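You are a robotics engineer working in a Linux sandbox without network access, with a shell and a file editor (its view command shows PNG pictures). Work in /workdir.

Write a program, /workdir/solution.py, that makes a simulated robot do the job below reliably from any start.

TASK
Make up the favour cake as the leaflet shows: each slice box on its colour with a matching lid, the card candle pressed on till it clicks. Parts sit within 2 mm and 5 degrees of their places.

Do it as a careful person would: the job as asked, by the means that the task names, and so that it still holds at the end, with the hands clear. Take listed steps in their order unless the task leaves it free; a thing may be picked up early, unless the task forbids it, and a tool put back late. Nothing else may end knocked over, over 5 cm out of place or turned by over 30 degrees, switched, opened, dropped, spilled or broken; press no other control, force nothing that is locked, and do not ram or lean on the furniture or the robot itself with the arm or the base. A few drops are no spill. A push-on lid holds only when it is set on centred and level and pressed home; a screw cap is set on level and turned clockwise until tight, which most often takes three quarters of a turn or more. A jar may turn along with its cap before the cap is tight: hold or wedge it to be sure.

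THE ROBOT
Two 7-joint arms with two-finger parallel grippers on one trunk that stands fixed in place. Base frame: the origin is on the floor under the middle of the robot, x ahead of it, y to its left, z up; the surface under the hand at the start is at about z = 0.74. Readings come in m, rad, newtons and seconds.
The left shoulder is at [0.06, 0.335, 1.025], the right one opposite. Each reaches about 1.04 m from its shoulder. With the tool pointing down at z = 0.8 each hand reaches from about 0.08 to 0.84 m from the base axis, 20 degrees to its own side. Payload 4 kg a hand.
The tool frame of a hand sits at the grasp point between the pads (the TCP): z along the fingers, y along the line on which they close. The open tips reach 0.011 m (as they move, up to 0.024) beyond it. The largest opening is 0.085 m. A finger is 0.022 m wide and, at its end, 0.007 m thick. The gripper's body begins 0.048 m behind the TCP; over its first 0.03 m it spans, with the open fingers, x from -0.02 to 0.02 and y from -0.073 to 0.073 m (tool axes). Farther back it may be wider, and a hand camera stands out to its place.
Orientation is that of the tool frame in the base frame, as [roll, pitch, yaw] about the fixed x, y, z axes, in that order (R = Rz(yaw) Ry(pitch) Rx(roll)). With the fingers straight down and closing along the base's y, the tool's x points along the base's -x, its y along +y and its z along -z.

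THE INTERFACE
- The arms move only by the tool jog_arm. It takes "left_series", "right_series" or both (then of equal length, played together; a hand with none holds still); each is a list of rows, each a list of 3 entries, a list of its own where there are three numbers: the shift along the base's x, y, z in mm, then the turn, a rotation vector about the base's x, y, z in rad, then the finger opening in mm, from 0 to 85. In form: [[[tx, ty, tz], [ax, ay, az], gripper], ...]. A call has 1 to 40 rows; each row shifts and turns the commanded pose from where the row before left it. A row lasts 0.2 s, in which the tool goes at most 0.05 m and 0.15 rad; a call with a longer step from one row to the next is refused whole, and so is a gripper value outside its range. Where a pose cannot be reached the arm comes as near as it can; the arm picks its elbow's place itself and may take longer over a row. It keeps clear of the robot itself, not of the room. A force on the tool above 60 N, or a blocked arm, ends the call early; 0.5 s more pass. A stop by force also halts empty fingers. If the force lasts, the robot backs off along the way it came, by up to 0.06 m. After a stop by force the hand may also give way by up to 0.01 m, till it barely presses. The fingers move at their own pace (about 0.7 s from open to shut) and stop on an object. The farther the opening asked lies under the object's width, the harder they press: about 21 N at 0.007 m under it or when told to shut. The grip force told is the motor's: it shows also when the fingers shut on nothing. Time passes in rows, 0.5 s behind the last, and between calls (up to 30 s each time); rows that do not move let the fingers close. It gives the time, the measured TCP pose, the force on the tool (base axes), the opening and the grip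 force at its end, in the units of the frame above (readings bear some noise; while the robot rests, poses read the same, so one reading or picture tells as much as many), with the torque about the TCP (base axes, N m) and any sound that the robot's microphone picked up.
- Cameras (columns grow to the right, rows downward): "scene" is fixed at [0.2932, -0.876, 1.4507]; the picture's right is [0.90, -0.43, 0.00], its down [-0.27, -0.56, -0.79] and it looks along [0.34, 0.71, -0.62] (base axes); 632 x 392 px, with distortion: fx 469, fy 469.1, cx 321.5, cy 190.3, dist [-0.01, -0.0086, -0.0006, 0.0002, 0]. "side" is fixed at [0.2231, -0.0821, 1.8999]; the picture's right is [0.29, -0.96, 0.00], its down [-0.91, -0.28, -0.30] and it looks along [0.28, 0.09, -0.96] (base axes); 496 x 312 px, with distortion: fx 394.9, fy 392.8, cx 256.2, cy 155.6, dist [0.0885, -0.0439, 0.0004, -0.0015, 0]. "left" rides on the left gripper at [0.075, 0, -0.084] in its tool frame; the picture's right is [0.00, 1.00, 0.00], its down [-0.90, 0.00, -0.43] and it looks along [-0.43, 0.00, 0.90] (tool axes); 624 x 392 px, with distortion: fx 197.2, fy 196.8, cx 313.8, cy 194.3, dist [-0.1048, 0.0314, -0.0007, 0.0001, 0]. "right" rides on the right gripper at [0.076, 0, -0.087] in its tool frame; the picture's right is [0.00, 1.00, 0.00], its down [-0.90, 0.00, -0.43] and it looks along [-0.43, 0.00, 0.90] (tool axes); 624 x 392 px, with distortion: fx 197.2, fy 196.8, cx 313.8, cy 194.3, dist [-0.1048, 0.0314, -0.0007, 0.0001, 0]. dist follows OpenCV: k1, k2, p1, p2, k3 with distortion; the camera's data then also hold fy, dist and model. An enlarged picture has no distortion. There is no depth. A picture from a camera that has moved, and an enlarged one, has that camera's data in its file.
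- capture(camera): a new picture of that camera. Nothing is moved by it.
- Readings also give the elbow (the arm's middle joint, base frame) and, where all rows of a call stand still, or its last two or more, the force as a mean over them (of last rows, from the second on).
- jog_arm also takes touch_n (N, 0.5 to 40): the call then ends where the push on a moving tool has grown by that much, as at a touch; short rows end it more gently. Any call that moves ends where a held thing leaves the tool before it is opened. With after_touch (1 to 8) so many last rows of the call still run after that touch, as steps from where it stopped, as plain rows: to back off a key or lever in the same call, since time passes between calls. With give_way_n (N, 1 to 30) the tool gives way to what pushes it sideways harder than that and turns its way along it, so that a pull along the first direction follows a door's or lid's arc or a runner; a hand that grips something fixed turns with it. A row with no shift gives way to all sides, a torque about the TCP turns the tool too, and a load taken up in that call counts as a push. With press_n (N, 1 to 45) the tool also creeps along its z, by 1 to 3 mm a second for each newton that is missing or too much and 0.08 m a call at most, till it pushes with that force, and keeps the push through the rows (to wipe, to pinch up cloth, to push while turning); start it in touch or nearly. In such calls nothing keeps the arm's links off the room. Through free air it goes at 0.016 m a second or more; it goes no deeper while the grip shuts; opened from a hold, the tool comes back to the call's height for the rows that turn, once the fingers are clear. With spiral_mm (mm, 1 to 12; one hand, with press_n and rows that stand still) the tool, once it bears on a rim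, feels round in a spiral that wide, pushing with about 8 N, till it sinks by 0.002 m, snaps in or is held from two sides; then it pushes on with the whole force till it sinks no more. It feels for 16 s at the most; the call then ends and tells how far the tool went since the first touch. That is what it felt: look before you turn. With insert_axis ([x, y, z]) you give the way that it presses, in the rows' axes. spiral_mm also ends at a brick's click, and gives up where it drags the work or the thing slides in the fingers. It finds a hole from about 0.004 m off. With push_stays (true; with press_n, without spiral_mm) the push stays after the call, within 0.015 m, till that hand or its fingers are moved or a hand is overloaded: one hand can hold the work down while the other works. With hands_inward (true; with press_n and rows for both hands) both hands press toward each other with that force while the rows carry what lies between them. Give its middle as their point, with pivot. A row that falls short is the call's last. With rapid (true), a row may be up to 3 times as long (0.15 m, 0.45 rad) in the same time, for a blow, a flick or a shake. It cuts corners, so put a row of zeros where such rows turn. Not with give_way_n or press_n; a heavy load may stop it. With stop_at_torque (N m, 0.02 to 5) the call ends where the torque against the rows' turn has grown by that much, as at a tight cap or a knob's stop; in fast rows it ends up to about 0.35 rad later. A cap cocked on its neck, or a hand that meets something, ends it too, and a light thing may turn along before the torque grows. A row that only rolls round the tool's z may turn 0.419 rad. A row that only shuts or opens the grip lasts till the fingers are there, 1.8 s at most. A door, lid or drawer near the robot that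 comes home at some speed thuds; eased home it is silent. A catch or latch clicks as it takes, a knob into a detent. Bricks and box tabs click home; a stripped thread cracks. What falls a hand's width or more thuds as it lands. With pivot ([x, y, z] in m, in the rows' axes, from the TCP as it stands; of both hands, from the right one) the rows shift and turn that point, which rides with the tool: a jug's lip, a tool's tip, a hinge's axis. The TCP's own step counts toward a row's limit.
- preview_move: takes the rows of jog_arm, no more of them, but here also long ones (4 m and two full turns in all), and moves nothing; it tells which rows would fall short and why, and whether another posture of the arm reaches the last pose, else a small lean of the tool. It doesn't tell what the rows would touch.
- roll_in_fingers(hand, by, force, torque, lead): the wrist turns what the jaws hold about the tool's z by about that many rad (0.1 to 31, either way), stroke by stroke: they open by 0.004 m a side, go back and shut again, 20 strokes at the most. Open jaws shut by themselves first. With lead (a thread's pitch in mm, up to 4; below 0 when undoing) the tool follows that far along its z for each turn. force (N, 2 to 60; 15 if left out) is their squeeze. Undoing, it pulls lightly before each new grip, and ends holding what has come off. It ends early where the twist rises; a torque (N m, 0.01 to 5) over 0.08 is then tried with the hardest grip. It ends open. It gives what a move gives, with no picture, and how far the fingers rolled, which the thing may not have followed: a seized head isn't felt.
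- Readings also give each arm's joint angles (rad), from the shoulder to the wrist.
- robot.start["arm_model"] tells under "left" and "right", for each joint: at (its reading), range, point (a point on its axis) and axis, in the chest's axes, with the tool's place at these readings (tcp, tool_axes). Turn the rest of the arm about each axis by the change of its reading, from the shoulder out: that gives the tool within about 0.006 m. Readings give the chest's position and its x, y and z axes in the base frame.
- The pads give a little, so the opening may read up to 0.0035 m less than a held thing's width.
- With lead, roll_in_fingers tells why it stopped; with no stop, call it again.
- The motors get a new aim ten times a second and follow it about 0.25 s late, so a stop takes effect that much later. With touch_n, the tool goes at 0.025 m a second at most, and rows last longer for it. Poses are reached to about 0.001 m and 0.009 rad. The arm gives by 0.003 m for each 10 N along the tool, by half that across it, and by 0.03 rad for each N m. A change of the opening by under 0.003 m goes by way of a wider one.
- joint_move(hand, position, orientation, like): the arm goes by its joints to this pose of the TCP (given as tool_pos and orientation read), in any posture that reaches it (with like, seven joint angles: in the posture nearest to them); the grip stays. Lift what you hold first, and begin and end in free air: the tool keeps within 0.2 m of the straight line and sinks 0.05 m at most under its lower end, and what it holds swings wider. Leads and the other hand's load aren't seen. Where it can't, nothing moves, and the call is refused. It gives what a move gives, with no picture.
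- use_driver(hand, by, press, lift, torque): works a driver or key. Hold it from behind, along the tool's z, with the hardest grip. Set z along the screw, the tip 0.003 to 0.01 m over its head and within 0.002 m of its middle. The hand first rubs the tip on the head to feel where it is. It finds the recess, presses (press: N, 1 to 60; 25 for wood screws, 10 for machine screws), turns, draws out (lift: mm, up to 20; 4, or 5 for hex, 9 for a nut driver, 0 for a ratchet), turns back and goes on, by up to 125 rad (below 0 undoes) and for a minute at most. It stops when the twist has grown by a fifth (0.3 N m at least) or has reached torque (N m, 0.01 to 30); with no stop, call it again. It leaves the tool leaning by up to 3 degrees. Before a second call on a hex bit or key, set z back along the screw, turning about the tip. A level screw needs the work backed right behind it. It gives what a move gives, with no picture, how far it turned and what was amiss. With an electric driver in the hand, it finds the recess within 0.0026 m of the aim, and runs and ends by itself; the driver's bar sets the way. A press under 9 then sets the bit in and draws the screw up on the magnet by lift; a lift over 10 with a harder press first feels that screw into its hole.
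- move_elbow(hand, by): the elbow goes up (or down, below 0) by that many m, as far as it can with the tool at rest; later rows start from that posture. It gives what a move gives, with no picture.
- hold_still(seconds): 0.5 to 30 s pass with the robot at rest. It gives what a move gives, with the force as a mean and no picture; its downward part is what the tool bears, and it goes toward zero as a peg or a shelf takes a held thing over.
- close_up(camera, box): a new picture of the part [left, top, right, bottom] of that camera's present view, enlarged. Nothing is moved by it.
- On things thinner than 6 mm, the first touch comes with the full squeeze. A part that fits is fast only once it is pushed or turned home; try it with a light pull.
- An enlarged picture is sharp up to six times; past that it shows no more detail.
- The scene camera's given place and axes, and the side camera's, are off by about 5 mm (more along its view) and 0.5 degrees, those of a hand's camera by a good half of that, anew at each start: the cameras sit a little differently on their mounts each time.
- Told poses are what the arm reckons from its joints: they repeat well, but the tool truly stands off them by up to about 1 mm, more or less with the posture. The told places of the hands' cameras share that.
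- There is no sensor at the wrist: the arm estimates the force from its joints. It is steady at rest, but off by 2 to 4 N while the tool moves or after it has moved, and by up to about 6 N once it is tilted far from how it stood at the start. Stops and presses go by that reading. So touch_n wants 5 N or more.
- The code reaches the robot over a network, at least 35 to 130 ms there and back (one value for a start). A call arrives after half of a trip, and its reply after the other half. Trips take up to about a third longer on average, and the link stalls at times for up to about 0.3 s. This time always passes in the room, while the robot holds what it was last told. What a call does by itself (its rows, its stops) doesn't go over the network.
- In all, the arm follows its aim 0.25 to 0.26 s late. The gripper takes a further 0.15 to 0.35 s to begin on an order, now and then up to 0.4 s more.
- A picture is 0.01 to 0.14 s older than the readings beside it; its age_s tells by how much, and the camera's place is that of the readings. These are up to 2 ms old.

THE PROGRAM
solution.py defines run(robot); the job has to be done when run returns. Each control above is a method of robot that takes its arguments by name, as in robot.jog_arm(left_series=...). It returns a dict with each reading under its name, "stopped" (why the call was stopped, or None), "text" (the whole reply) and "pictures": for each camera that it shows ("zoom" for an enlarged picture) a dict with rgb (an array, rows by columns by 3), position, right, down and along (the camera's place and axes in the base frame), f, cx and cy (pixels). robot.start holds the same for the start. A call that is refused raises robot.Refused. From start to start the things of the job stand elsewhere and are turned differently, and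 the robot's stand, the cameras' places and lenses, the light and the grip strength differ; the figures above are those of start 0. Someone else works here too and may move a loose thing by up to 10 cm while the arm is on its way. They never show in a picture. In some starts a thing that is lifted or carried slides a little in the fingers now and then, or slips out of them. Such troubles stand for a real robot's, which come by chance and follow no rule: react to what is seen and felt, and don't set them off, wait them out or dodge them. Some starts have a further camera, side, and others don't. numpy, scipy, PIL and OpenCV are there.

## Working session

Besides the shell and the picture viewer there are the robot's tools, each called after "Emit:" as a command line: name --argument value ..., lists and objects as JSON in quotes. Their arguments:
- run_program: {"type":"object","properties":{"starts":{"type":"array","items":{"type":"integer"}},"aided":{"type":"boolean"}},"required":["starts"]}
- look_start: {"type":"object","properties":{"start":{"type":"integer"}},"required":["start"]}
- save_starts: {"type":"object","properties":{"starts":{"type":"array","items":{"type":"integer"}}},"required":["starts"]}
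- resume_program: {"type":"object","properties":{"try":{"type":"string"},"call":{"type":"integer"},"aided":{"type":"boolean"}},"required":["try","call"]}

Start 0 reads:
time_s: 0.0
left_tool_pos: [0.5159, 0.1713, 0.9963]
left_orientation: [3.14, 0.0, -3.139]
left_contact_force: [0.0, 0.0, 0.0]
left_torque: [0.0, 0.0, 0.0]
left_width: 0.0852
left_grip_force: 0.0
left_joint angles: [-0.045, 0.529, -0.62, 1.417, 0.311, 1.293, 2.545]
left_elbow: [0.2679, 0.346, 1.3899]
right_tool_pos: [0.463, -0.2849, 1.0332]
right_orientation: [3.141, 0.0, -3.14]
right_contact_force: [0.0, 0.0, 0.0]
right_torque: [0.0, 0.0, 0.0]
right_width: 0.0852
right_grip_force: 0.0
right_joint angles: [-0.731, 0.661, -1.473, 1.585, 0.66, 1.501, 2.374]
right_elbow: [0.2408, -0.507, 1.361]
chest position: [0.0, 0.0002, 1.0249]
chest axes: [[1.0, 0.0004, 0.0], [-0.0004, 1.0, 0.0], [0.0, 0.0, 1.0]]
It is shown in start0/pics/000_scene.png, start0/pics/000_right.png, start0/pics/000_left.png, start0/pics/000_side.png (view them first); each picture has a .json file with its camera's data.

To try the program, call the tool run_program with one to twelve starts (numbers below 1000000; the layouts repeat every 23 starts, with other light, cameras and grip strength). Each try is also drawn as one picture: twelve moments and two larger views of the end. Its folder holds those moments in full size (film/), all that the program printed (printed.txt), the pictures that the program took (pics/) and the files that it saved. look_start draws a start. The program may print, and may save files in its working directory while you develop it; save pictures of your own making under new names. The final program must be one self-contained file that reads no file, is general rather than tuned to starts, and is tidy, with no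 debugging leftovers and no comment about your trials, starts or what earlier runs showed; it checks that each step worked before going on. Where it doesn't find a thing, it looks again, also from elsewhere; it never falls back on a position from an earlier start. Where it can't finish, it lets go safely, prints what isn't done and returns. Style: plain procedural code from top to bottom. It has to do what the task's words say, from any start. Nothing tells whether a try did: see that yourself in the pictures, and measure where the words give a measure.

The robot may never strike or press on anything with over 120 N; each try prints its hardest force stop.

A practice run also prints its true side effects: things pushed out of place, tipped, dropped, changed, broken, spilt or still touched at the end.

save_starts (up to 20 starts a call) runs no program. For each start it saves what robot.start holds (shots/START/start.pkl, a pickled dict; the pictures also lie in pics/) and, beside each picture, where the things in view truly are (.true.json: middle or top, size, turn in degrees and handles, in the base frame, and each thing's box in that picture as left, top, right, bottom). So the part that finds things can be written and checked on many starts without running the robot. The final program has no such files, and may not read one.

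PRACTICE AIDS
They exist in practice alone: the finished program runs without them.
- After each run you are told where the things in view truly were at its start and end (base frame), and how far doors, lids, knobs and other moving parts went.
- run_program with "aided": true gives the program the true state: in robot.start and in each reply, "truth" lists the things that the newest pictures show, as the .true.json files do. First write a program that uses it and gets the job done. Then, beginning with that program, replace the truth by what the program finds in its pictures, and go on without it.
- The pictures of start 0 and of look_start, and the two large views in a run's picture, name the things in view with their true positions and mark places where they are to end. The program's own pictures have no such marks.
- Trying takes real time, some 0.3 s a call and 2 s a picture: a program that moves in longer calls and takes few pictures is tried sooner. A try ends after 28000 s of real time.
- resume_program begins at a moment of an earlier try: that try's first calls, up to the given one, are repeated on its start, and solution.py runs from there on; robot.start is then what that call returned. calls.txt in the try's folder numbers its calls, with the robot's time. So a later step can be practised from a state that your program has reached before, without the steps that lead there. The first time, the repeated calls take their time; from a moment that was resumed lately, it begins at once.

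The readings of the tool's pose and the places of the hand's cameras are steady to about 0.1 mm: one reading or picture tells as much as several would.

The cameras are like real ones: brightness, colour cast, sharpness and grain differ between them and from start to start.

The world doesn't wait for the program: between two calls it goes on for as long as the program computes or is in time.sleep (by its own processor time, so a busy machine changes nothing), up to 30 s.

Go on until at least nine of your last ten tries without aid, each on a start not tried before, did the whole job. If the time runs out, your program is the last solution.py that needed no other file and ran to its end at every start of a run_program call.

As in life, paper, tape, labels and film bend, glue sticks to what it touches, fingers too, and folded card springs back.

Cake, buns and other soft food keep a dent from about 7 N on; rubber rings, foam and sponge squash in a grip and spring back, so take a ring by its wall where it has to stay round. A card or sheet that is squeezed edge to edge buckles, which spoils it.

```bash
cd /workdir; ls -laR . | head -50; cat start0/pics/*.json; nproc; free -g
```

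```text
.:
total 16
drwxr-xr-x  4 agent agent 4096 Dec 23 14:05 .
drwxr-xr-x 22 root  root  4096 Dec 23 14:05 ..
drwxr-xr-x  2 agent agent 4096 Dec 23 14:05 pics
drwxr-xr-x  3 agent agent 4096 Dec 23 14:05 start0

./pics:
total 8
drwxr-xr-x 2 agent agent 4096 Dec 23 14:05 .
drwxr-xr-x 4 agent agent 4096 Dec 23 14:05 ..

./start0:
total 12
drwxr-xr-x 3 agent agent 4096 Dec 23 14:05 .
drwxr-xr-x 4 agent agent 4096 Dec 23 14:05 ..
drwxr-xr-x 2 agent agent 4096 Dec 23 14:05 pics

./start0/pics:
total 1288
drwxr-xr-x 2 agent agent   4096 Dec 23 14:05 .
drwxr-xr-x 3 agent agent   4096 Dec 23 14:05 ..
-rw-r--r-- 1 agent agent    272 Jan  1  1970 000_left.json
-rw-r--r-- 1 agent agent 296881 Jan  1  1970 000_left.png
-rw-r--r-- 1 agent agent    274 Jan  1  1970 000_right.json
-rw-r--r-- 1 agent agent 373407 Jan  1  1970 000_right.png
-rw-r--r-- 1 agent agent    276 Jan  1  1970 000_scene.json
-rw-r--r-- 1 agent agent 337845 Jan  1  1970 000_scene.png
-rw-r--r-- 1 agent agent    278 Jan  1  1970 000_side.json
-rw-r--r-- 1 agent agent 276603 Jan  1  1970 000_side.png
{"position": [0.4417, 0.1714, 1.0815], "right": [-0.0019, 1.0, 0.0023], "down": [0.902, 0.0008, 0.4317], "along": [0.4317, 0.0028, -0.902], "f": 197.2, "cx": 313.8, "cy": 194.3, "fy": 196.8, "dist": [-0.1048, 0.0314, -0.0007, 0.0001, 0], "model": "radial", "age_s": 0.048}{"position": [0.3862, -0.2856, 1.1199], "right": [-0.0027, 1.0, 0.0009], "down": [0.9019, 0.0019, 0.4318], "along": [0.4318, 0.002, -0.9019], "f": 197.2, "cx": 313.8, "cy": 194.3, "fy": 196.8, "dist": [-0.1048, 0.0314, -0.0007, 0.0001, 0], "model": "radial", "age_s": 0.029}{"position": [0.2932, -0.876, 1.4507], "right": [0.9015, -0.4328, 0.0], "down": [-0.2671, -0.5564, -0.7868], "along": [0.3405, 0.7093, -0.6172], "f": 469.0, "cx": 321.5, "cy": 190.3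, "fy": 469.1, "dist": [-0.01, -0.0086, -0.0006, 0.0002, 0], "model": "radial", "age_s": 0.053}{"position": [0.2231, -0.0821, 1.8999], "right": [0.2929, -0.9561, 0.0], "down": [-0.9134, -0.2798, -0.2955], "along": [0.2825, 0.0865, -0.9553], "f": 394.9, "cx": 256.2, "cy": 155.6, "fy": 392.8, "dist": [0.0885, -0.0439, 0.0004, -0.0015, 0], "model": "radial", "age_s": 0.045}2
               total        used        free      shared  buff/cache   available
Mem:               3           0           3           0           0           3
Swap:              0           0           0
```

View /workdir/start0/pics/000_scene.png

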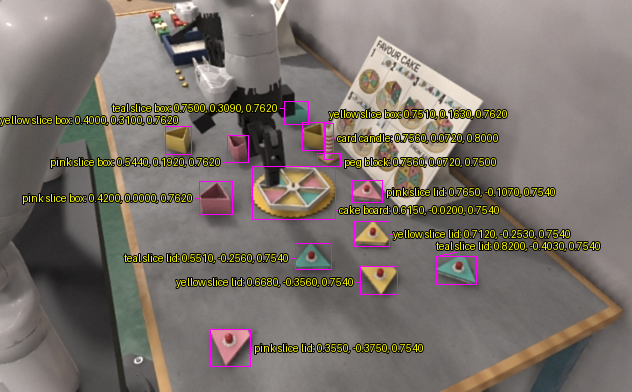

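View /workdir/start0/pics/000_right.png

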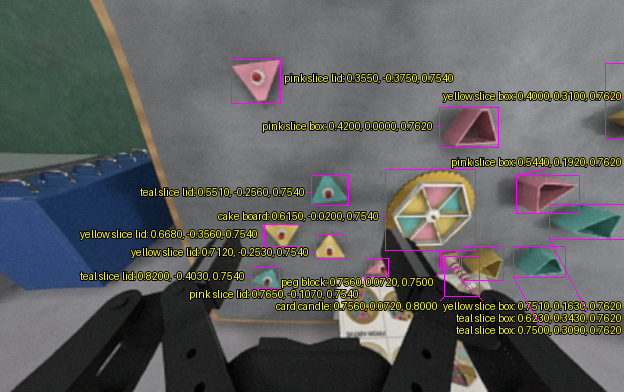

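View /workdir/start0/pics/000_left.png

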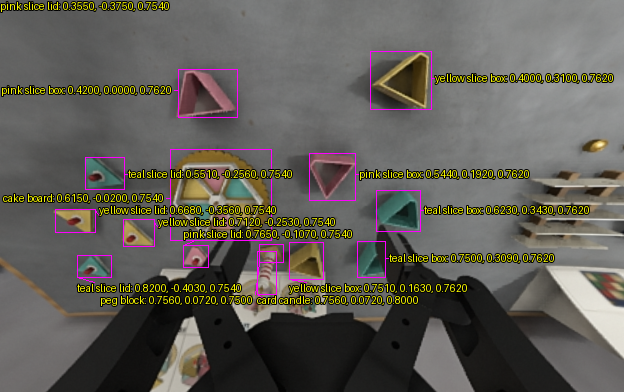

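View /workdir/start0/pics/000_side.png

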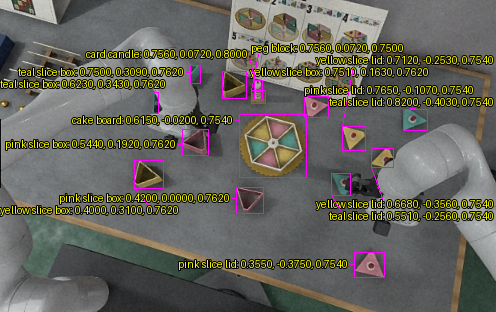

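Emit:
save_starts --starts '[0,1,2,3,4,5,6,7,8,9,10,11,12,13,14,15,16,17,18,19]'

```text
shots/0: start.pkl, pics/000_scene.true.json, pics/000_right.true.json, pics/000_left.true.json, pics/000_side.true.json
shots/1: start.pkl, pics/000_scene.true.json, pics/000_right.true.json, pics/000_left.true.json, pics/000_side.true.json
shots/2: start.pkl, pics/000_scene.true.json, pics/000_right.true.json, pics/000_left.true.json, pics/000_side.true.json
shots/3: start.pkl, pics/000_scene.true.json, pics/000_right.true.json, pics/000_left.true.json, pics/000_side.true.json
shots/4: start.pkl, pics/000_scene.true.json, pics/000_right.true.json, pics/000_left.true.json, pics/000_side.true.json
shots/5: start.pkl, pics/000_scene.true.json, pics/000_right.true.json, pics/000_left.true.json, pics/000_side.true.json
shots/6: start.pkl, pics/000_scene.true.json, pics/000_right.true.json, pics/000_left.true.json, pics/000_side.true.json
shots/7: start.pkl, pics/000_scene.true.json, pics/000_right.true.json, pics/000_left.true.json, pics/000_side.true.json
shots/8: start.pkl, pics/000_scene.true.json, pics/000_right.true.json, pics/000_left.true.json, pics/000_side.true.json
shots/9: start.pkl, pics/000_scene.true.json, pics/000_right.true.json, pics/000_left.true.json, pics/000_side.true.json
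shots/10: start.pkl, pics/000_scene.true.json, pics/000_right.true.json, pics/000_left.true.json, pics/000_side.true.json
shots/11: start.pkl, pics/000_scene.true.json, pics/000_right.true.json, pics/000_left.true.json, pics/000_side.true.json
shots/12: start.pkl, pics/000_scene.true.json, pics/000_right.true.json, pics/000_left.true.json, pics/000_side.true.json
shots/13: start.pkl, pics/000_scene.true.json, pics/000_right.true.json, pics/000_left.true.json, pics/000_side.true.json
shots/14: start.pkl, pics/000_scene.true.json, pics/000_right.true.json, pics/000_left.true.json, pics/000_side.true.json
shots/15: start.pkl, pics/000_scene.true.json, pics/000_right.true.json, pics/000_left.true.json, pics/000_side.true.json
shots/16: start.pkl, pics/000_scene.true.json, pics/000_right.true.json, pics/000_left.true.json, pics/000_side.true.json
shots/17: start.pkl, pics/000_scene.true.json, pics/000_right.true.json, pics/000_left.true.json, pics/000_side.true.json
shots/18: start.pkl, pics/000_scene.true.json, pics/000_right.true.json, pics/000_left.true.json, pics/000_side.true.json
shots/19: start.pkl, pics/000_scene.true.json, pics/000_right.true.json, pics/000_left.true.json, pics/000_side.true.json
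```

```bash
cd /workdir; ls -R shots | head -40; cat shots/0/pics/*scene.true.json; python3 -c "
import pickle
d=pickle.load(open('shots/0/start.pkl','rb'))
for k,v in d.items():
    if k!='pictures': print(k,v)
for k,v in d['pictures'].items(): print(k,{a:(b if a!='rgb' else b.shape) for a,b in v.items()})
"; python3 -c "import cv2,scipy,numpy,sys;print(cv2.__version__,scipy.__version__,numpy.__version__,sys.version)"; pip list 2>/dev/null
```

```text
shots:
0
1
10
11
12
13
14
15
16
17
18
19
2
3
4
5
6
7
8
9

shots/0:
pics
start.pkl

shots/0/pics:
000_left.json
000_left.png
000_left.true.json
000_right.json
000_right.png
000_right.true.json
000_scene.json
000_scene.png
000_scene.true.json
000_side.json
000_side.png
000_side.true.json

{"time_s": 0.0, "things": [{"name": "cake board", "centre": [0.615, -0.02, 0.754], "size": [0.204, 0.204, 0.028], "yaw": -90.0, "tilt": 0, "foot_top_z": [0.74, 0.768], "box": [252, 166, 335, 219]}, {"name": "pink slice box", "centre": [0.544, 0.192, 0.762], "size": [0.08, 0.058, 0.045], "yaw": -35.0, "tilt": 0, "foot_top_z": [0.74, 0.785], "box": [227, 135, 248, 162]}, {"name": "pink slice lid", "centre": [0.765, -0.107, 0.754], "size": [0.08, 0.058, 0.028], "yaw": -96.0, "tilt": 0, "foot_top_z": [0.74, 0.768], "box": [352, 180, 382, 202]}, {"name": "yellow slice box", "centre": [0.751, 0.163, 0.762], "size": [0.08, 0.058, 0.045], "yaw": -110.0, "tilt": 0, "foot_top_z": [0.74, 0.785], "box": [302, 122, 325, 150]}, {"name": "yellow slice lid", "centre": [0.668, -0.356, 0.754], "size": [0.08, 0.058, 0.028], "yaw": 92.0, "tilt": 0, "foot_top_z": [0.74, 0.768], "box": [360, 266, 397, 294]}, {"name": "teal slice box", "centre": [0.623, 0.343, 0.762], "size": [0.08, 0.058, 0.045], "yaw": -102.0, "tilt": 0, "foot_top_z": [0.74, 0.785]}, {"name":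 "teal slice lid", "centre": [0.551, -0.256, 0.754], "size": [0.08, 0.058, 0.028], "yaw": -83.0, "tilt": 0, "foot_top_z": [0.74, 0.768], "box": [295, 243, 331, 269]}, {"name": "pink slice box", "centre": [0.42, 0.0, 0.762], "size": [0.08, 0.058, 0.045], "yaw": -86.0, "tilt": 0, "foot_top_z": [0.74, 0.785], "box": [199, 181, 232, 214]}, {"name": "pink slice lid", "centre": [0.355, -0.375, 0.754], "size": [0.08, 0.058, 0.028], "yaw": 95.0, "tilt": 0, "foot_top_z": [0.74, 0.768], "box": [210, 329, 250, 366]}, {"name": "yellow slice box", "centre": [0.4, 0.31, 0.762], "size": [0.08, 0.058, 0.045], "yaw": -112.0, "tilt": 0, "foot_top_z": [0.74, 0.785], "box": [165, 126, 191, 154]}, {"name": "yellow slice lid", "centre": [0.712, -0.253, 0.754], "size": [0.08, 0.058, 0.028], "yaw": 30.0, "tilt": 0, "foot_top_z": [0.74, 0.768], "box": [354, 221, 389, 246]}, {"name": "teal slice box", "centre": [0.75, 0.309, 0.762], "size": [0.08, 0.058, 0.045], "yaw": -79.0, "tilt": 0, "foot_top_z": [0.74, 0.785], "box": [284, 101, 308, 124]}, {"name": "teal slice lid", "centre": [0.82, -0.403, 0.754], "size": [0.08, 0.058, 0.028], "yaw": 129.0, "tilt": 0, "foot_top_z": [0.74, 0.768], "box": [436, 256, 476, 284]}, {"name": "card candle", "centre": [0.756, 0.072, 0.8], "size": [0.022, 0.022, 0.105], "yaw": -73.0, "tilt": 0, "foot_top_z": [0.748, 0.853], "box": [324, 123, 333, 159]}, {"name": "peg block", "centre": [0.756, 0.072, 0.75], "size": [0.044, 0.044, 0.02], "yaw": -73.0, "tilt": 0, "foot_top_z": [0.74, 0.76], "box": [317, 153, 340, 166]}]}stopped None
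text time_s: 0.0
left_tool_pos: [0.5159, 0.1713, 0.9963]
left_orientation: [3.14, 0.0, -3.139]
left_contact_force: [0.0, 0.0, 0.0]
left_torque: [0.0, 0.0, 0.0]
left_width: 0.0852
left_grip_force: 0.0
left_joint angles: [-0.045, 0.529, -0.62, 1.417, 0.311, 1.293, 2.545]
left_elbow: [0.2679, 0.346, 1.3899]
right_tool_pos: [0.463, -0.2849, 1.0332]
right_orientation: [3.141, 0.0, -3.14]
right_contact_force: [0.0, 0.0, 0.0]
right_torque: [0.0, 0.0, 0.0]
right_width: 0.0852
right_grip_force: 0.0
right_joint angles: [-0.731, 0.661, -1.473, 1.585, 0.66, 1.501, 2.374]
right_elbow: [0.2408, -0.507, 1.361]
chest position: [0.0, 0.0002, 1.0249]
chest axes: [[1.0, 0.0004, 0.0], [-0.0004, 1.0, 0.0], [0.0, 0.0, 1.0]]
time_s 0.0
left_tool_pos [0.5159, 0.1713, 0.9963]
left_orientation [3.14, 0.0, -3.139]
left_contact_force [0.0, 0.0, 0.0]
left_torque [0.0, 0.0, 0.0]
left_width 0.0852
left_grip_force 0.0
left_joint angles [-0.045, 0.529, -0.62, 1.417, 0.311, 1.293, 2.545]
left_elbow [0.2679, 0.346, 1.3899]
right_tool_pos [0.463, -0.2849, 1.0332]
right_orientation [3.141, 0.0, -3.14]
right_contact_force [0.0, 0.0, 0.0]
right_torque [0.0, 0.0, 0.0]
right_width 0.0852
right_grip_force 0.0
right_joint angles [-0.731, 0.661, -1.473, 1.585, 0.66, 1.501, 2.374]
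right_elbow [0.2408, -0.507, 1.361]
chest position [0.0, 0.0002, 1.0249]
chest axes [[1.0, 0.0004, 0.0], [-0.0004, 1.0, 0.0], [0.0, 0.0, 1.0]]
arm_model {'left': {'at': [-0.04468, 0.52883, -0.61994, 1.41703, 0.31102, 1.29399, 2.54469], 'range': [[-3.05433, 3.05433], [-2.19911, 2.19911], [-3.05433, 3.05433], [0.03491, 2.53073], [-3.05433, 3.05433], [-2.04204, 2.04204], [-3.05433, 3.05433]], 'point': [[0.06, 0.33, -0.1284], [0.0598, 0.3354, 0.0], [0.1655, 0.3465, 0.1816], [0.2686, 0.3459, 0.3651], [0.4317, 0.2282, 0.31], [0.5159, 0.1709, 0.281], [0.5159, 0.171, 0.1135]], 'axis': [[0.0, 0.0, -1.0], [-0.0446, 0.999, 0.0], [0.5041, 0.0225, 0.8634], [0.4648, 0.8355, -0.2932], [0.7965, -0.5392, -0.2737], [0.5608, 0.8279, 0.0012], [0.0004, 0.0012, -1.0]], 'slides': [False, False, False, False, False, False, False], 'tcp': [0.516, 0.1711, -0.0285], 'tool_axes': [[-1.0, -0.0015, -0.0004], [-0.0015, 1.0, 0.0012], [0.0004, 0.0012, -1.0]]}, 'right': {'at': [-0.73147, 0.66096, -1.47358, 1.58406, 0.65973, 1.50011, 2.37295], 'range': [[-3.05433, 3.05433], [-2.19911, 2.19911], [-3.05433, 3.05433], [0.03491, 2.53073], [-3.05433, 3.05433], [-2.04204, 2.04204], [-3.05433, 3.05433]], 'point': [[0.06, -0.33, -0.1284], [0.0564, -0.334, 0.0], [0.1483, -0.425, 0.1661], [0.2411, -0.5075, 0.336], [0.3869, -0.3588, 0.3253], [0.4626, -0.2851, 0.3179], [0.4626, -0.285, 0.1505]], 'axis': [[0.0, 0.0, 1.0], [0.668, 0.7442, 0.0], [-0.4568, 0.41, -0.7894], [-0.5199, 0.597, 0.611], [-0.7157, -0.6949, 0.07], [-0.6966, 0.7175, -0.0006], [-0.0008, 0.0, 1.0]], 'slides': [False, False, False, False, False, False, False], 'tcp': [0.4628, -0.285, 0.0084], 'tool_axes': [[-1.0, -0.002, -0.0008], [-0.002, 1.0, 0.0], [0.0008, 0.0, -1.0]]}}
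scene {'position': array([ 0.2932, -0.876 ,  1.4507]), 'right': array([ 0.9015, -0.4328,  0.    ]), 'down': array([-0.2671, -0.5564, -0.7868]), 'along': array([ 0.3405,  0.7093, -0.6172]), 'f': 469.0, 'cx': 321.5, 'cy': 190.3, 'fy': 469.1, 'dist': array([-0.01  , -0.0086, -0.0006,  0.0002,  0.    ]), 'model': 'radial', 'age_s': 0.053, 'rgb': (392, 632, 3)}
right {'position': array([ 0.3862, -0.2856,  1.1199]), 'right': array([-2.7e-03,  1.0e+00,  9.0e-04]), 'down': array([0.9019, 0.0019, 0.4318]), 'along': array([ 0.4318,  0.002 , -0.9019]), 'f': 197.2, 'cx': 313.8, 'cy': 194.3, 'fy': 196.8, 'dist': array([-1.048e-01,  3.140e-02, -7.000e-04,  1.000e-04,  0.000e+00]), 'model': 'radial', 'age_s': 0.029, 'rgb': (392, 624, 3)}
left {'position': array([0.4417, 0.1714, 1.0815]), 'right': array([-0.0019,  1.    ,  0.0023]), 'down': array([9.020e-01, 8.000e-04, 4.317e-01]), 'along': array([ 0.4317,  0.0028, -0.902 ]), 'f': 197.2, 'cx': 313.8, 'cy': 194.3, 'fy': 196.8, 'dist': array([-1.048e-01,  3.140e-02, -7.000e-04,  1.000e-04,  0.000e+00]), 'model': 'radial', 'age_s': 0.048, 'rgb': (392, 624, 3)}
side {'position': array([ 0.2231, -0.0821,  1.8999]), 'right': array([ 0.2929, -0.9561,  0.    ]), 'down': array([-0.9134, -0.2798, -0.2955]), 'along': array([ 0.2825,  0.0865, -0.9553]), 'f': 394.9, 'cx': 256.2, 'cy': 155.6, 'fy': 392.8, 'dist': array([ 0.0885, -0.0439,  0.0004, -0.0015,  0.    ]), 'model': 'radial', 'age_s': 0.045, 'rgb': (312, 496, 3)}
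4.12.0 1.16.1 2.3.5 3.13.15 (main, Aug  5 2026, 12:25:43) [GCC 15.3.0]
```

Emit:
save_starts --starts '[20,21,22]'

```text
shots/20: start.pkl, pics/000_scene.true.json, pics/000_right.true.json, pics/000_left.true.json, pics/000_side.true.json
shots/21: start.pkl, pics/000_scene.true.json, pics/000_right.true.json, pics/000_left.true.json, pics/000_side.true.json
shots/22: start.pkl, pics/000_scene.true.json, pics/000_right.true.json, pics/000_left.true.json, pics/000_side.true.json
```

```bash
cd /workdir; mkdir -p dev out; cat > dev/mont.py <<'E'
import pickle,cv2,numpy as np,json,glob
for cam in ['scene']:
  for k in range(0,23,6):
    ims=[]
    for s in range(k,k+6):
        try: d=pickle.load(open(f'shots/{s}/start.pkl','rb'))
        except: ims.append(np.zeros((420,660,3),np.uint8)); continue
        im=d['pictures'][cam]['rgb'][...,::-1]
        c=np.zeros((420,660,3),np.uint8); h,w=im.shape[:2]; c[:min(h,420),:min(w,660)]=im[:420,:660]
        cv2.putText(c,str(s),(5,25),0,0.8,(0,255,255),2); ims.append(c)
    cv2.imwrite(f'out/m_{cam}_{k}.png',np.vstack([np.hstack(ims[i:i+2]) for i in (0,2,4)]))
for s in range(23):
    d=pickle.load(open(f'shots/{s}/start.pkl','rb'))
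    print(s,d['left_tool_pos'],d['right_tool_pos'],d['chest position'],{k:(v['rgb'].shape[:2],v['f'],v['position'].round(2).tolist()) for k,v in d['pictures'].items()})
    th={}
    for f in glob.glob(f'shots/{s}/pics/*.true.json'):
        for t in json.load(open(f))['things']: th[(t['name'],tuple(t['centre']))]=t
    print('   ',len(th),[ (t['name'],t['centre'],t['size'],t['yaw']) for t in th.values() if 'slice' not in t['name']])
    print('   ',set((t['name'],tuple(t['size'])) for t in th.values() if 'slice' in t['name']))
E
python3 dev/mont.py
```

```text
0 [0.5159, 0.1713, 0.9963] [0.463, -0.2849, 1.0332] [0.0, 0.0002, 1.0249] {'scene': ((392, 632), 469.0, [0.29, -0.88, 1.45]), 'right': ((392, 624), 197.2, [0.39, -0.29, 1.12]), 'left': ((392, 624), 197.2, [0.44, 0.17, 1.08]), 'side': ((312, 496), 394.9, [0.22, -0.08, 1.9])}
    15 [('cake board', [0.615, -0.02, 0.754], [0.204, 0.204, 0.028], -90.0), ('card candle', [0.756, 0.072, 0.8], [0.022, 0.022, 0.105], -73.0), ('peg block', [0.756, 0.072, 0.75], [0.044, 0.044, 0.02], -73.0)]
    {('yellow slice lid', (0.08, 0.058, 0.028)), ('yellow slice box', (0.08, 0.058, 0.045)), ('pink slice box', (0.08, 0.058, 0.045)), ('pink slice lid', (0.08, 0.058, 0.028)), ('teal slice box', (0.08, 0.058, 0.045)), ('teal slice lid', (0.08, 0.058, 0.028))}
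1 [0.5225, 0.1501, 0.99] [0.4946, -0.2253, 1.0253] [0.0001, -0.0001, 1.0248] {'scene': ((392, 632), 531.2, [0.15, -1.14, 1.6]), 'right': ((392, 624), 197.2, [0.42, -0.23, 1.11]), 'left': ((392, 624), 197.2, [0.45, 0.15, 1.08]), 'side': ((312, 496), 366.3, [0.31, 0.06, 1.92])}
    16 [('cake board', [0.615, -0.02, 0.754], [0.204, 0.204, 0.028], -90.0), ('card candle', [0.755, -0.02, 0.8], [0.022, 0.022, 0.105], -88.0), ('peg block', [0.755, -0.02, 0.75], [0.044, 0.044, 0.02], -88.0), ('leaflet', [0.896, -0.03, 0.873], [0.42, 0.193, 0.265], -91.0)]
    {('yellow slice lid', (0.08, 0.058, 0.028)), ('yellow slice box', (0.08, 0.058, 0.045)), ('pink slice box', (0.08, 0.058, 0.045)), ('pink slice lid', (0.08, 0.058, 0.028)), ('teal slice box', (0.08, 0.058, 0.045)), ('teal slice lid', (0.08, 0.058, 0.028))}
2 [0.5033, 0.205, 1.0499] [0.5102, -0.1885, 0.9809] [0.0001, -0.0001, 1.025] {'scene': ((392, 632), 376.8, [0.83, -0.72, 1.54]), 'right': ((392, 624), 197.2, [0.43, -0.19, 1.07]), 'left': ((392, 624), 197.2, [0.43, 0.21, 1.14]), 'side': ((312, 496), 416.3, [0.21, -0.25, 2.17])}
    15 [('cake board', [0.606, -0.036, 0.754], [0.204, 0.204, 0.028], -89.0), ('card candle', [0.733, 0.151, 0.8], [0.022, 0.022, 0.105], -88.0), ('peg block', [0.733, 0.151, 0.75], [0.044, 0.044, 0.02], -88.0)]
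    {('yellow slice lid', (0.08, 0.058, 0.028)), ('yellow slice box', (0.08, 0.058, 0.045)), ('pink slice box', (0.08, 0.058, 0.045)), ('pink slice lid', (0.08, 0.058, 0.028)), ('teal slice box', (0.08, 0.058, 0.045)), ('teal slice lid', (0.08, 0.058, 0.028))}
3 [0.416, 0.1962, 1.0781] [0.5064, -0.1977, 0.9765] [0.0001, -0.0001, 1.0248] {'scene': ((392, 632), 378.2, [0.79, 0.51, 1.71]), 'right': ((392, 624), 197.2, [0.43, -0.2, 1.06]), 'left': ((392, 624), 197.2, [0.34, 0.2, 1.17]), 'side': ((312, 496), 416.3, [0.2, -0.08, 2.22])}
    14 [('cake board', [0.601, 0.032, 0.754], [0.204, 0.204, 0.028], -91.0), ('card candle', [0.749, 0.12, 0.8], [0.022, 0.022, 0.105], -90.0)]
    {('yellow slice lid', (0.08, 0.058, 0.028)), ('yellow slice box', (0.08, 0.058, 0.045)), ('pink slice box', (0.08, 0.058, 0.045)), ('pink slice lid', (0.08, 0.058, 0.028)), ('teal slice box', (0.08, 0.058, 0.045)), ('teal slice lid', (0.08, 0.058, 0.028))}
4 [0.4526, 0.0814, 1.0743] [0.5098, -0.3661, 1.0354] [0.0001, 0.0, 1.0248] {'scene': ((392, 632), 410.7, [0.77, 0.46, 1.71]), 'right': ((392, 624), 197.2, [0.43, -0.37, 1.12]), 'left': ((392, 624), 197.2, [0.38, 0.08, 1.16]), 'side': ((312, 496), 416.3, [0.07, -0.17, 2.18])}
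    14 [('cake board', [0.665, -0.07, 0.754], [0.204, 0.204, 0.028], -90.0), ('card candle', [0.812, 0.007, 0.8], [0.022, 0.022, 0.105], -90.0)]
    {('yellow slice lid', (0.08, 0.058, 0.028)), ('yellow slice box', (0.08, 0.058, 0.045)), ('pink slice box', (0.08, 0.058, 0.045)), ('pink slice lid', (0.08, 0.058, 0.028)), ('teal slice box', (0.08, 0.058, 0.045)), ('teal slice lid', (0.08, 0.058, 0.028))}
5 [0.4486, 0.1013, 1.0628] [0.4906, -0.2333, 0.9977] [0.0, -0.0, 1.0247] {'scene': ((392, 632), 432.6, [0.59, 0.71, 1.53]), 'right': ((392, 624), 197.2, [0.41, -0.23, 1.08]), 'left': ((392, 624), 197.2, [0.37, 0.1, 1.15]), 'side': ((312, 496), 320.1, [0.29, -0.35, 1.85])}
    16 [('cake board', [0.599, -0.051, 0.754], [0.204, 0.204, 0.028], -91.0), ('card candle', [0.704, 0.102, 0.8], [0.022, 0.022, 0.105], -70.0), ('peg block', [0.704, 0.102, 0.75], [0.044, 0.044, 0.02], -70.0), ('leaflet', [0.891, -0.115, 0.873], [0.42, 0.193, 0.265], -90.0)]
    {('yellow slice lid', (0.08, 0.058, 0.028)), ('yellow slice box', (0.08, 0.058, 0.045)), ('pink slice box', (0.08, 0.058, 0.045)), ('pink slice lid', (0.08, 0.058, 0.028)), ('teal slice box', (0.08, 0.058, 0.045)), ('teal slice lid', (0.08, 0.058, 0.028))}
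6 [0.508, 0.1936, 1.0496] [0.5038, -0.3561, 1.046] [0.0, 0.0, 1.0247] {'scene': ((392, 632), 354.3, [0.89, 0.5, 1.64]), 'right': ((392, 624), 197.2, [0.43, -0.36, 1.13]), 'left': ((392, 624), 197.2, [0.43, 0.19, 1.14]), 'side': ((312, 496), 373.6, [0.28, -0.04, 1.8])}
    15 [('cake board', [0.664, -0.034, 0.754], [0.204, 0.204, 0.028], -91.0), ('card candle', [0.808, 0.087, 0.8], [0.022, 0.022, 0.105], -87.0), ('peg block', [0.808, 0.087, 0.75], [0.044, 0.044, 0.02], -87.0)]
    {('yellow slice lid', (0.08, 0.058, 0.028)), ('yellow slice box', (0.08, 0.058, 0.045)), ('pink slice box', (0.08, 0.058, 0.045)), ('pink slice lid', (0.08, 0.058, 0.028)), ('teal slice box', (0.08, 0.058, 0.045)), ('teal slice lid', (0.08, 0.058, 0.028))}
7 [0.4749, 0.2644, 1.0501] [0.4996, -0.215, 0.9933] [-0.0002, 0.0002, 1.0249] {'scene': ((392, 632), 531.2, [0.03, 1.11, 1.53]), 'right': ((392, 624), 197.2, [0.42, -0.21, 1.08]), 'left': ((392, 624), 197.2, [0.4, 0.26, 1.14]), 'side': ((312, 496), 257.7, [0.4, 0.25, 1.84])}
    14 [('cake board', [0.666, 0.039, 0.754], [0.204, 0.204, 0.028], -90.0), ('card candle', [0.811, 0.175, 0.8], [0.022, 0.022, 0.105], -106.0)]
    {('yellow slice lid', (0.08, 0.058, 0.028)), ('yellow slice box', (0.08, 0.058, 0.045)), ('pink slice box', (0.08, 0.058, 0.045)), ('pink slice lid', (0.08, 0.058, 0.028)), ('teal slice box', (0.08, 0.058, 0.045)), ('teal slice lid', (0.08, 0.058, 0.028))}
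8 [0.4718, 0.4202, 1.0412] [0.4572, -0.0517, 0.9786] [-0.0, 0.0001, 1.0249] {'scene': ((392, 632), 531.2, [0.15, -1.01, 1.64]), 'right': ((392, 624), 197.2, [0.38, -0.05, 1.07]), 'left': ((392, 624), 197.2, [0.39, 0.42, 1.13]), 'side': ((312, 496), 294.2, [0.85, 0.26, 1.84])}
    15 [('cake board', [0.615, 0.08, 0.754], [0.204, 0.204, 0.028], -90.0), ('card candle', [0.769, 0.147, 0.8], [0.022, 0.022, 0.105], -66.0), ('peg block', [0.769, 0.147, 0.75], [0.044, 0.044, 0.02], -66.0)]
    {('yellow slice lid', (0.08, 0.058, 0.028)), ('yellow slice box', (0.08, 0.058, 0.045)), ('pink slice box', (0.08, 0.058, 0.045)), ('pink slice lid', (0.08, 0.058, 0.028)), ('teal slice box', (0.08, 0.058, 0.045)), ('teal slice lid', (0.08, 0.058, 0.028))}
9 [0.4574, 0.2929, 1.032] [0.5311, -0.1137, 0.9982] [0.0002, -0.0, 1.0249] {'scene': ((392, 632), 531.2, [0.2, 1.23, 1.56]), 'right': ((392, 624), 197.2, [0.45, -0.11, 1.08]), 'left': ((392, 624), 197.2, [0.38, 0.29, 1.12]), 'side': ((312, 496), 370.8, [0.24, 0.04, 1.83])}
    16 [('cake board', [0.615, 0.08, 0.754], [0.204, 0.204, 0.028], -90.0), ('card candle', [0.753, 0.176, 0.8], [0.022, 0.022, 0.105], -94.0), ('peg block', [0.753, 0.176, 0.75], [0.044, 0.044, 0.02], -94.0), ('leaflet', [0.893, 0.098, 0.873], [0.42, 0.193, 0.265], -90.0)]
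    {('yellow slice lid', (0.08, 0.058, 0.028)), ('yellow slice box', (0.08, 0.058, 0.045)), ('pink slice box', (0.08, 0.058, 0.045)), ('pink slice lid', (0.08, 0.058, 0.028)), ('teal slice box', (0.08, 0.058, 0.045)), ('teal slice lid', (0.08, 0.058, 0.028))}
10 [0.5023, 0.2078, 1.0147] [0.4934, -0.2284, 1.0432] [0.0003, 0.0002, 1.025] {'scene': ((392, 632), 403.9, [0.91, -0.39, 1.68]), 'right': ((392, 624), 197.2, [0.42, -0.23, 1.13]), 'left': ((392, 624), 197.2, [0.42, 0.21, 1.1]), 'side': ((312, 496), 337.7, [0.37, 0.09, 1.85])}
    15 [('cake board', [0.615, 0.03, 0.754], [0.204, 0.204, 0.028], -90.0), ('card candle', [0.752, 0.072, 0.8], [0.022, 0.022, 0.105], -89.0), ('peg block', [0.752, 0.072, 0.75], [0.044, 0.044, 0.02], -89.0)]
    {('yellow slice lid', (0.08, 0.058, 0.028)), ('yellow slice box', (0.08, 0.058, 0.045)), ('pink slice box', (0.08, 0.058, 0.045)), ('pink slice lid', (0.08, 0.058, 0.028)), ('teal slice box', (0.08, 0.058, 0.045)), ('teal slice lid', (0.08, 0.058, 0.028))}
11 [0.533, 0.1072, 1.005] [0.4564, -0.2954, 1.0714] [-0.0, 0.0, 1.0247] {'scene': ((392, 632), 454.0, [0.43, -0.86, 1.44]), 'right': ((392, 624), 197.2, [0.38, -0.3, 1.16]), 'left': ((392, 624), 197.2, [0.46, 0.11, 1.09]), 'side': ((312, 496), 265.0, [0.84, -0.37, 1.8])}
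    15 [('cake board', [0.655, -0.068, 0.754], [0.204, 0.204, 0.028], -89.0), ('card candle', [0.792, 0.102, 0.8], [0.022, 0.022, 0.105], -119.0), ('peg block', [0.792, 0.102, 0.75], [0.044, 0.044, 0.02], -119.0)]
    {('yellow slice lid', (0.08, 0.058, 0.028)), ('yellow slice box', (0.08, 0.058, 0.045)), ('pink slice box', (0.08, 0.058, 0.045)), ('pink slice lid', (0.08, 0.058, 0.028)), ('teal slice box', (0.08, 0.058, 0.045)), ('teal slice lid', (0.08, 0.058, 0.028))}
12 [0.5026, 0.2068, 1.0095] [0.5038, -0.2044, 0.979] [-0.0, 0.0001, 1.0248] {'scene': ((392, 632), 462.4, [0.4, 0.85, 1.41]), 'right': ((392, 624), 197.2, [0.43, -0.2, 1.07]), 'left': ((392, 624), 197.2, [0.43, 0.21, 1.1]), 'side': ((312, 496), 399.0, [0.28, 0.02, 1.86])}
    14 [('cake board', [0.665, 0.03, 0.754], [0.204, 0.204, 0.028], -90.0), ('card candle', [0.825, 0.022, 0.8], [0.022, 0.022, 0.105], -83.0)]
    {('yellow slice lid', (0.08, 0.058, 0.028)), ('yellow slice box', (0.08, 0.058, 0.045)), ('pink slice box', (0.08, 0.058, 0.045)), ('pink slice lid', (0.08, 0.058, 0.028)), ('teal slice box', (0.08, 0.058, 0.045)), ('teal slice lid', (0.08, 0.058, 0.028))}
13 [0.4975, 0.2199, 0.9968] [0.5017, -0.2105, 0.9825] [-0.0001, -0.0, 1.0245] {'scene': ((392, 632), 485.7, [0.35, 0.82, 1.38]), 'right': ((392, 624), 197.2, [0.43, -0.21, 1.07]), 'left': ((392, 624), 197.2, [0.42, 0.22, 1.08]), 'side': ((312, 496), 416.3, [0.2, -0.04, 2.17])}
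    15 [('cake board', [0.482, 0.017, 0.754], [0.204, 0.204, 0.028], 95.0), ('card candle', [0.734, 0.054, 0.8], [0.022, 0.022, 0.105], -87.0), ('peg block', [0.734, 0.054, 0.75], [0.044, 0.044, 0.02], -87.0)]
    {('yellow slice lid', (0.08, 0.058, 0.028)), ('yellow slice box', (0.08, 0.058, 0.045)), ('pink slice box', (0.08, 0.058, 0.045)), ('pink slice lid', (0.08, 0.058, 0.028)), ('teal slice box', (0.08, 0.058, 0.045)), ('teal slice lid', (0.08, 0.058, 0.028))}
14 [0.523, 0.1476, 1.0348] [0.5032, -0.2056, 1.0342] [0.0001, -0.0001, 1.0248] {'scene': ((392, 632), 531.2, [0.16, -1.03, 1.71]), 'right': ((392, 624), 197.2, [0.43, -0.21, 1.12]), 'left': ((392, 624), 197.2, [0.45, 0.15, 1.12]), 'side': ((312, 496), 416.3, [0.82, -0.02, 1.84])}
    15 [('cake board', [0.615, -0.07, 0.754], [0.204, 0.204, 0.028], -90.0), ('card candle', [0.753, -0.045, 0.8], [0.022, 0.022, 0.105], -87.0), ('peg block', [0.753, -0.045, 0.75], [0.044, 0.044, 0.02], -87.0)]
    {('yellow slice lid', (0.08, 0.058, 0.028)), ('yellow slice box', (0.08, 0.058, 0.045)), ('pink slice box', (0.08, 0.058, 0.045)), ('pink slice lid', (0.08, 0.058, 0.028)), ('teal slice box', (0.08, 0.058, 0.045)), ('teal slice lid', (0.08, 0.058, 0.028))}
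15 [0.4349, 0.149, 1.0728] [0.4813, -0.2518, 1.0559] [0.0, 0.0001, 1.0249] {'scene': ((392, 632), 531.2, [0.2, -1.12, 1.63]), 'right': ((392, 624), 197.2, [0.4, -0.25, 1.14]), 'left': ((392, 624), 197.2, [0.36, 0.15, 1.16]), 'side': ((312, 496), 363.8, [0.34, -0.31, 1.82])}
    14 [('cake board', [0.649, -0.074, 0.754], [0.204, 0.204, 0.028], -91.0), ('card candle', [0.809, -0.01, 0.8], [0.022, 0.022, 0.105], -112.0)]
    {('yellow slice lid', (0.08, 0.058, 0.028)), ('yellow slice box', (0.08, 0.058, 0.045)), ('pink slice box', (0.08, 0.058, 0.045)), ('pink slice lid', (0.08, 0.058, 0.028)), ('teal slice box', (0.08, 0.058, 0.045)), ('teal slice lid', (0.08, 0.058, 0.028))}
16 [0.5296, 0.2511, 1.0004] [0.5141, -0.1769, 0.9877] [-0.0002, -0.0, 1.0248] {'scene': ((392, 632), 349.3, [0.96, -0.54, 1.61]), 'right': ((392, 624), 197.2, [0.44, -0.18, 1.07]), 'left': ((392, 624), 197.2, [0.45, 0.25, 1.09]), 'side': ((312, 496), 416.3, [-0.12, -0.85, 2.15])}
    15 [('cake board', [0.665, 0.03, 0.754], [0.204, 0.204, 0.028], -90.0), ('card candle', [0.672, 0.182, 0.8], [0.022, 0.022, 0.105], -84.0), ('peg block', [0.672, 0.182, 0.75], [0.044, 0.044, 0.02], -84.0)]
    {('yellow slice lid', (0.08, 0.058, 0.028)), ('yellow slice box', (0.08, 0.058, 0.045)), ('pink slice box', (0.08, 0.058, 0.045)), ('pink slice lid', (0.08, 0.058, 0.028)), ('teal slice box', (0.08, 0.058, 0.045)), ('teal slice lid', (0.08, 0.058, 0.028))}
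17 [0.4991, 0.2151, 0.996] [0.5062, -0.1976, 1.0296] [-0.0, 0.0002, 1.0248] {'scene': ((392, 632), 359.5, [0.85, -0.66, 1.62]), 'right': ((392, 624), 197.2, [0.43, -0.2, 1.12]), 'left': ((392, 624), 197.2, [0.42, 0.22, 1.08]), 'side': ((312, 496), 310.2, [0.43, -0.09, 1.85])}
    14 [('cake board', [0.635, -0.035, 0.754], [0.204, 0.204, 0.028], -77.0), ('card candle', [0.833, 0.043, 0.8], [0.022, 0.022, 0.105], -57.0)]
    {('yellow slice lid', (0.08, 0.058, 0.028)), ('yellow slice box', (0.08, 0.058, 0.045)), ('pink slice box', (0.08, 0.058, 0.045)), ('pink slice lid', (0.08, 0.058, 0.028)), ('teal slice box', (0.08, 0.058, 0.045)), ('teal slice lid', (0.08, 0.058, 0.028))}
18 [0.4667, 0.2779, 1.082] [0.5357, -0.0876, 1.0026] [0.0, 0.0001, 1.0249] {'scene': ((392, 632), 507.4, [0.29, 0.74, 1.68]), 'right': ((392, 624), 197.2, [0.46, -0.09, 1.09]), 'left': ((392, 624), 197.2, [0.39, 0.28, 1.17]), 'side': ((312, 496), 336.9, [0.35, 0.1, 1.92])}
    15 [('cake board', [0.615, 0.08, 0.754], [0.204, 0.204, 0.028], -90.0), ('card candle', [0.759, 0.067, 0.8], [0.022, 0.022, 0.105], -73.0), ('peg block', [0.759, 0.067, 0.75], [0.044, 0.044, 0.02], -73.0)]
    {('yellow slice lid', (0.08, 0.058, 0.028)), ('yellow slice box', (0.08, 0.058, 0.045)), ('pink slice box', (0.08, 0.058, 0.045)), ('pink slice lid', (0.08, 0.058, 0.028)), ('teal slice box', (0.08, 0.058, 0.045)), ('teal slice lid', (0.08, 0.058, 0.028))}
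19 [0.4471, 0.108, 1.0679] [0.4696, -0.2745, 1.0184] [0.0, 0.0002, 1.0247] {'scene': ((392, 632), 438.6, [0.34, 0.57, 1.49]), 'right': ((392, 624), 197.2, [0.39, -0.27, 1.1]), 'left': ((392, 624), 197.2, [0.37, 0.11, 1.16]), 'side': ((312, 496), 376.7, [0.39, -0.31, 1.82])}
    14 [('cake board', [0.603, -0.063, 0.754], [0.204, 0.204, 0.028], 97.0), ('card candle', [0.823, -0.077, 0.8], [0.022, 0.022, 0.105], -73.0)]
    {('yellow slice lid', (0.08, 0.058, 0.028)), ('yellow slice box', (0.08, 0.058, 0.045)), ('pink slice box', (0.08, 0.058, 0.045)), ('pink slice lid', (0.08, 0.058, 0.028)), ('teal slice box', (0.08, 0.058, 0.045)), ('teal slice lid', (0.08, 0.058, 0.028))}
20 [0.5143, 0.1757, 1.025] [0.405, -0.2164, 1.0857] [0.0001, -0.0001, 1.025] {'scene': ((392, 632), 531.2, [-0.01, -1.38, 1.98]), 'right': ((392, 624), 197.2, [0.33, -0.22, 1.17]), 'left': ((392, 624), 197.2, [0.44, 0.18, 1.11]), 'side': ((312, 496), 310.0, [0.39, -0.23, 1.9])}
    15 [('cake board', [0.487, -0.123, 0.754], [0.204, 0.204, 0.028], -36.0), ('card candle', [0.757, 0.022, 0.8], [0.022, 0.022, 0.105], -113.0), ('peg block', [0.757, 0.022, 0.75], [0.044, 0.044, 0.02], -113.0)]
    {('yellow slice lid', (0.08, 0.058, 0.028)), ('yellow slice box', (0.08, 0.058, 0.045)), ('pink slice box', (0.08, 0.058, 0.045)), ('pink slice lid', (0.08, 0.058, 0.028)), ('teal slice box', (0.08, 0.058, 0.045)), ('teal slice lid', (0.08, 0.058, 0.028))}
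21 [0.5233, 0.1461, 0.9826] [0.4832, -0.2491, 1.0679] [-0.0001, -0.0002, 1.0247] {'scene': ((392, 632), 531.2, [0.2, 1.02, 1.74]), 'right': ((392, 624), 197.2, [0.41, -0.25, 1.15]), 'left': ((392, 624), 197.2, [0.45, 0.15, 1.07]), 'side': ((312, 496), 337.5, [0.32, -0.17, 1.88])}
    16 [('cake board', [0.615, 0.03, 0.754], [0.204, 0.204, 0.028], -90.0), ('card candle', [0.761, 0.116, 0.8], [0.022, 0.022, 0.105], -96.0), ('peg block', [0.761, 0.116, 0.75], [0.044, 0.044, 0.02], -96.0), ('leaflet', [0.907, 0.076, 0.873], [0.42, 0.193, 0.265], -90.0)]
    {('yellow slice lid', (0.08, 0.058, 0.028)), ('yellow slice box', (0.08, 0.058, 0.045)), ('pink slice box', (0.08, 0.058, 0.045)), ('pink slice lid', (0.08, 0.058, 0.028)), ('teal slice box', (0.08, 0.058, 0.045)), ('teal slice lid', (0.08, 0.058, 0.028))}
22 [0.5065, 0.1966, 1.0465] [0.4434, -0.3142, 1.0848] [-0.0001, 0.0001, 1.0249] {'scene': ((392, 632), 479.9, [0.84, -0.88, 1.92]), 'right': ((392, 624), 197.2, [0.37, -0.31, 1.17]), 'left': ((392, 624), 197.2, [0.43, 0.2, 1.13]), 'side': ((312, 496), 278.9, [0.46, -0.34, 1.82])}
    14 [('cake board', [0.684, -0.071, 0.754], [0.204, 0.204, 0.028], -89.0), ('card candle', [0.847, -0.072, 0.8], [0.022, 0.022, 0.105], -85.0)]
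    {('yellow slice lid', (0.08, 0.058, 0.028)), ('yellow slice box', (0.08, 0.058, 0.045)), ('pink slice box', (0.08, 0.058, 0.045)), ('pink slice lid', (0.08, 0.058, 0.028)), ('teal slice box', (0.08, 0.058, 0.045)), ('teal slice lid', (0.08, 0.058, 0.028))}
```

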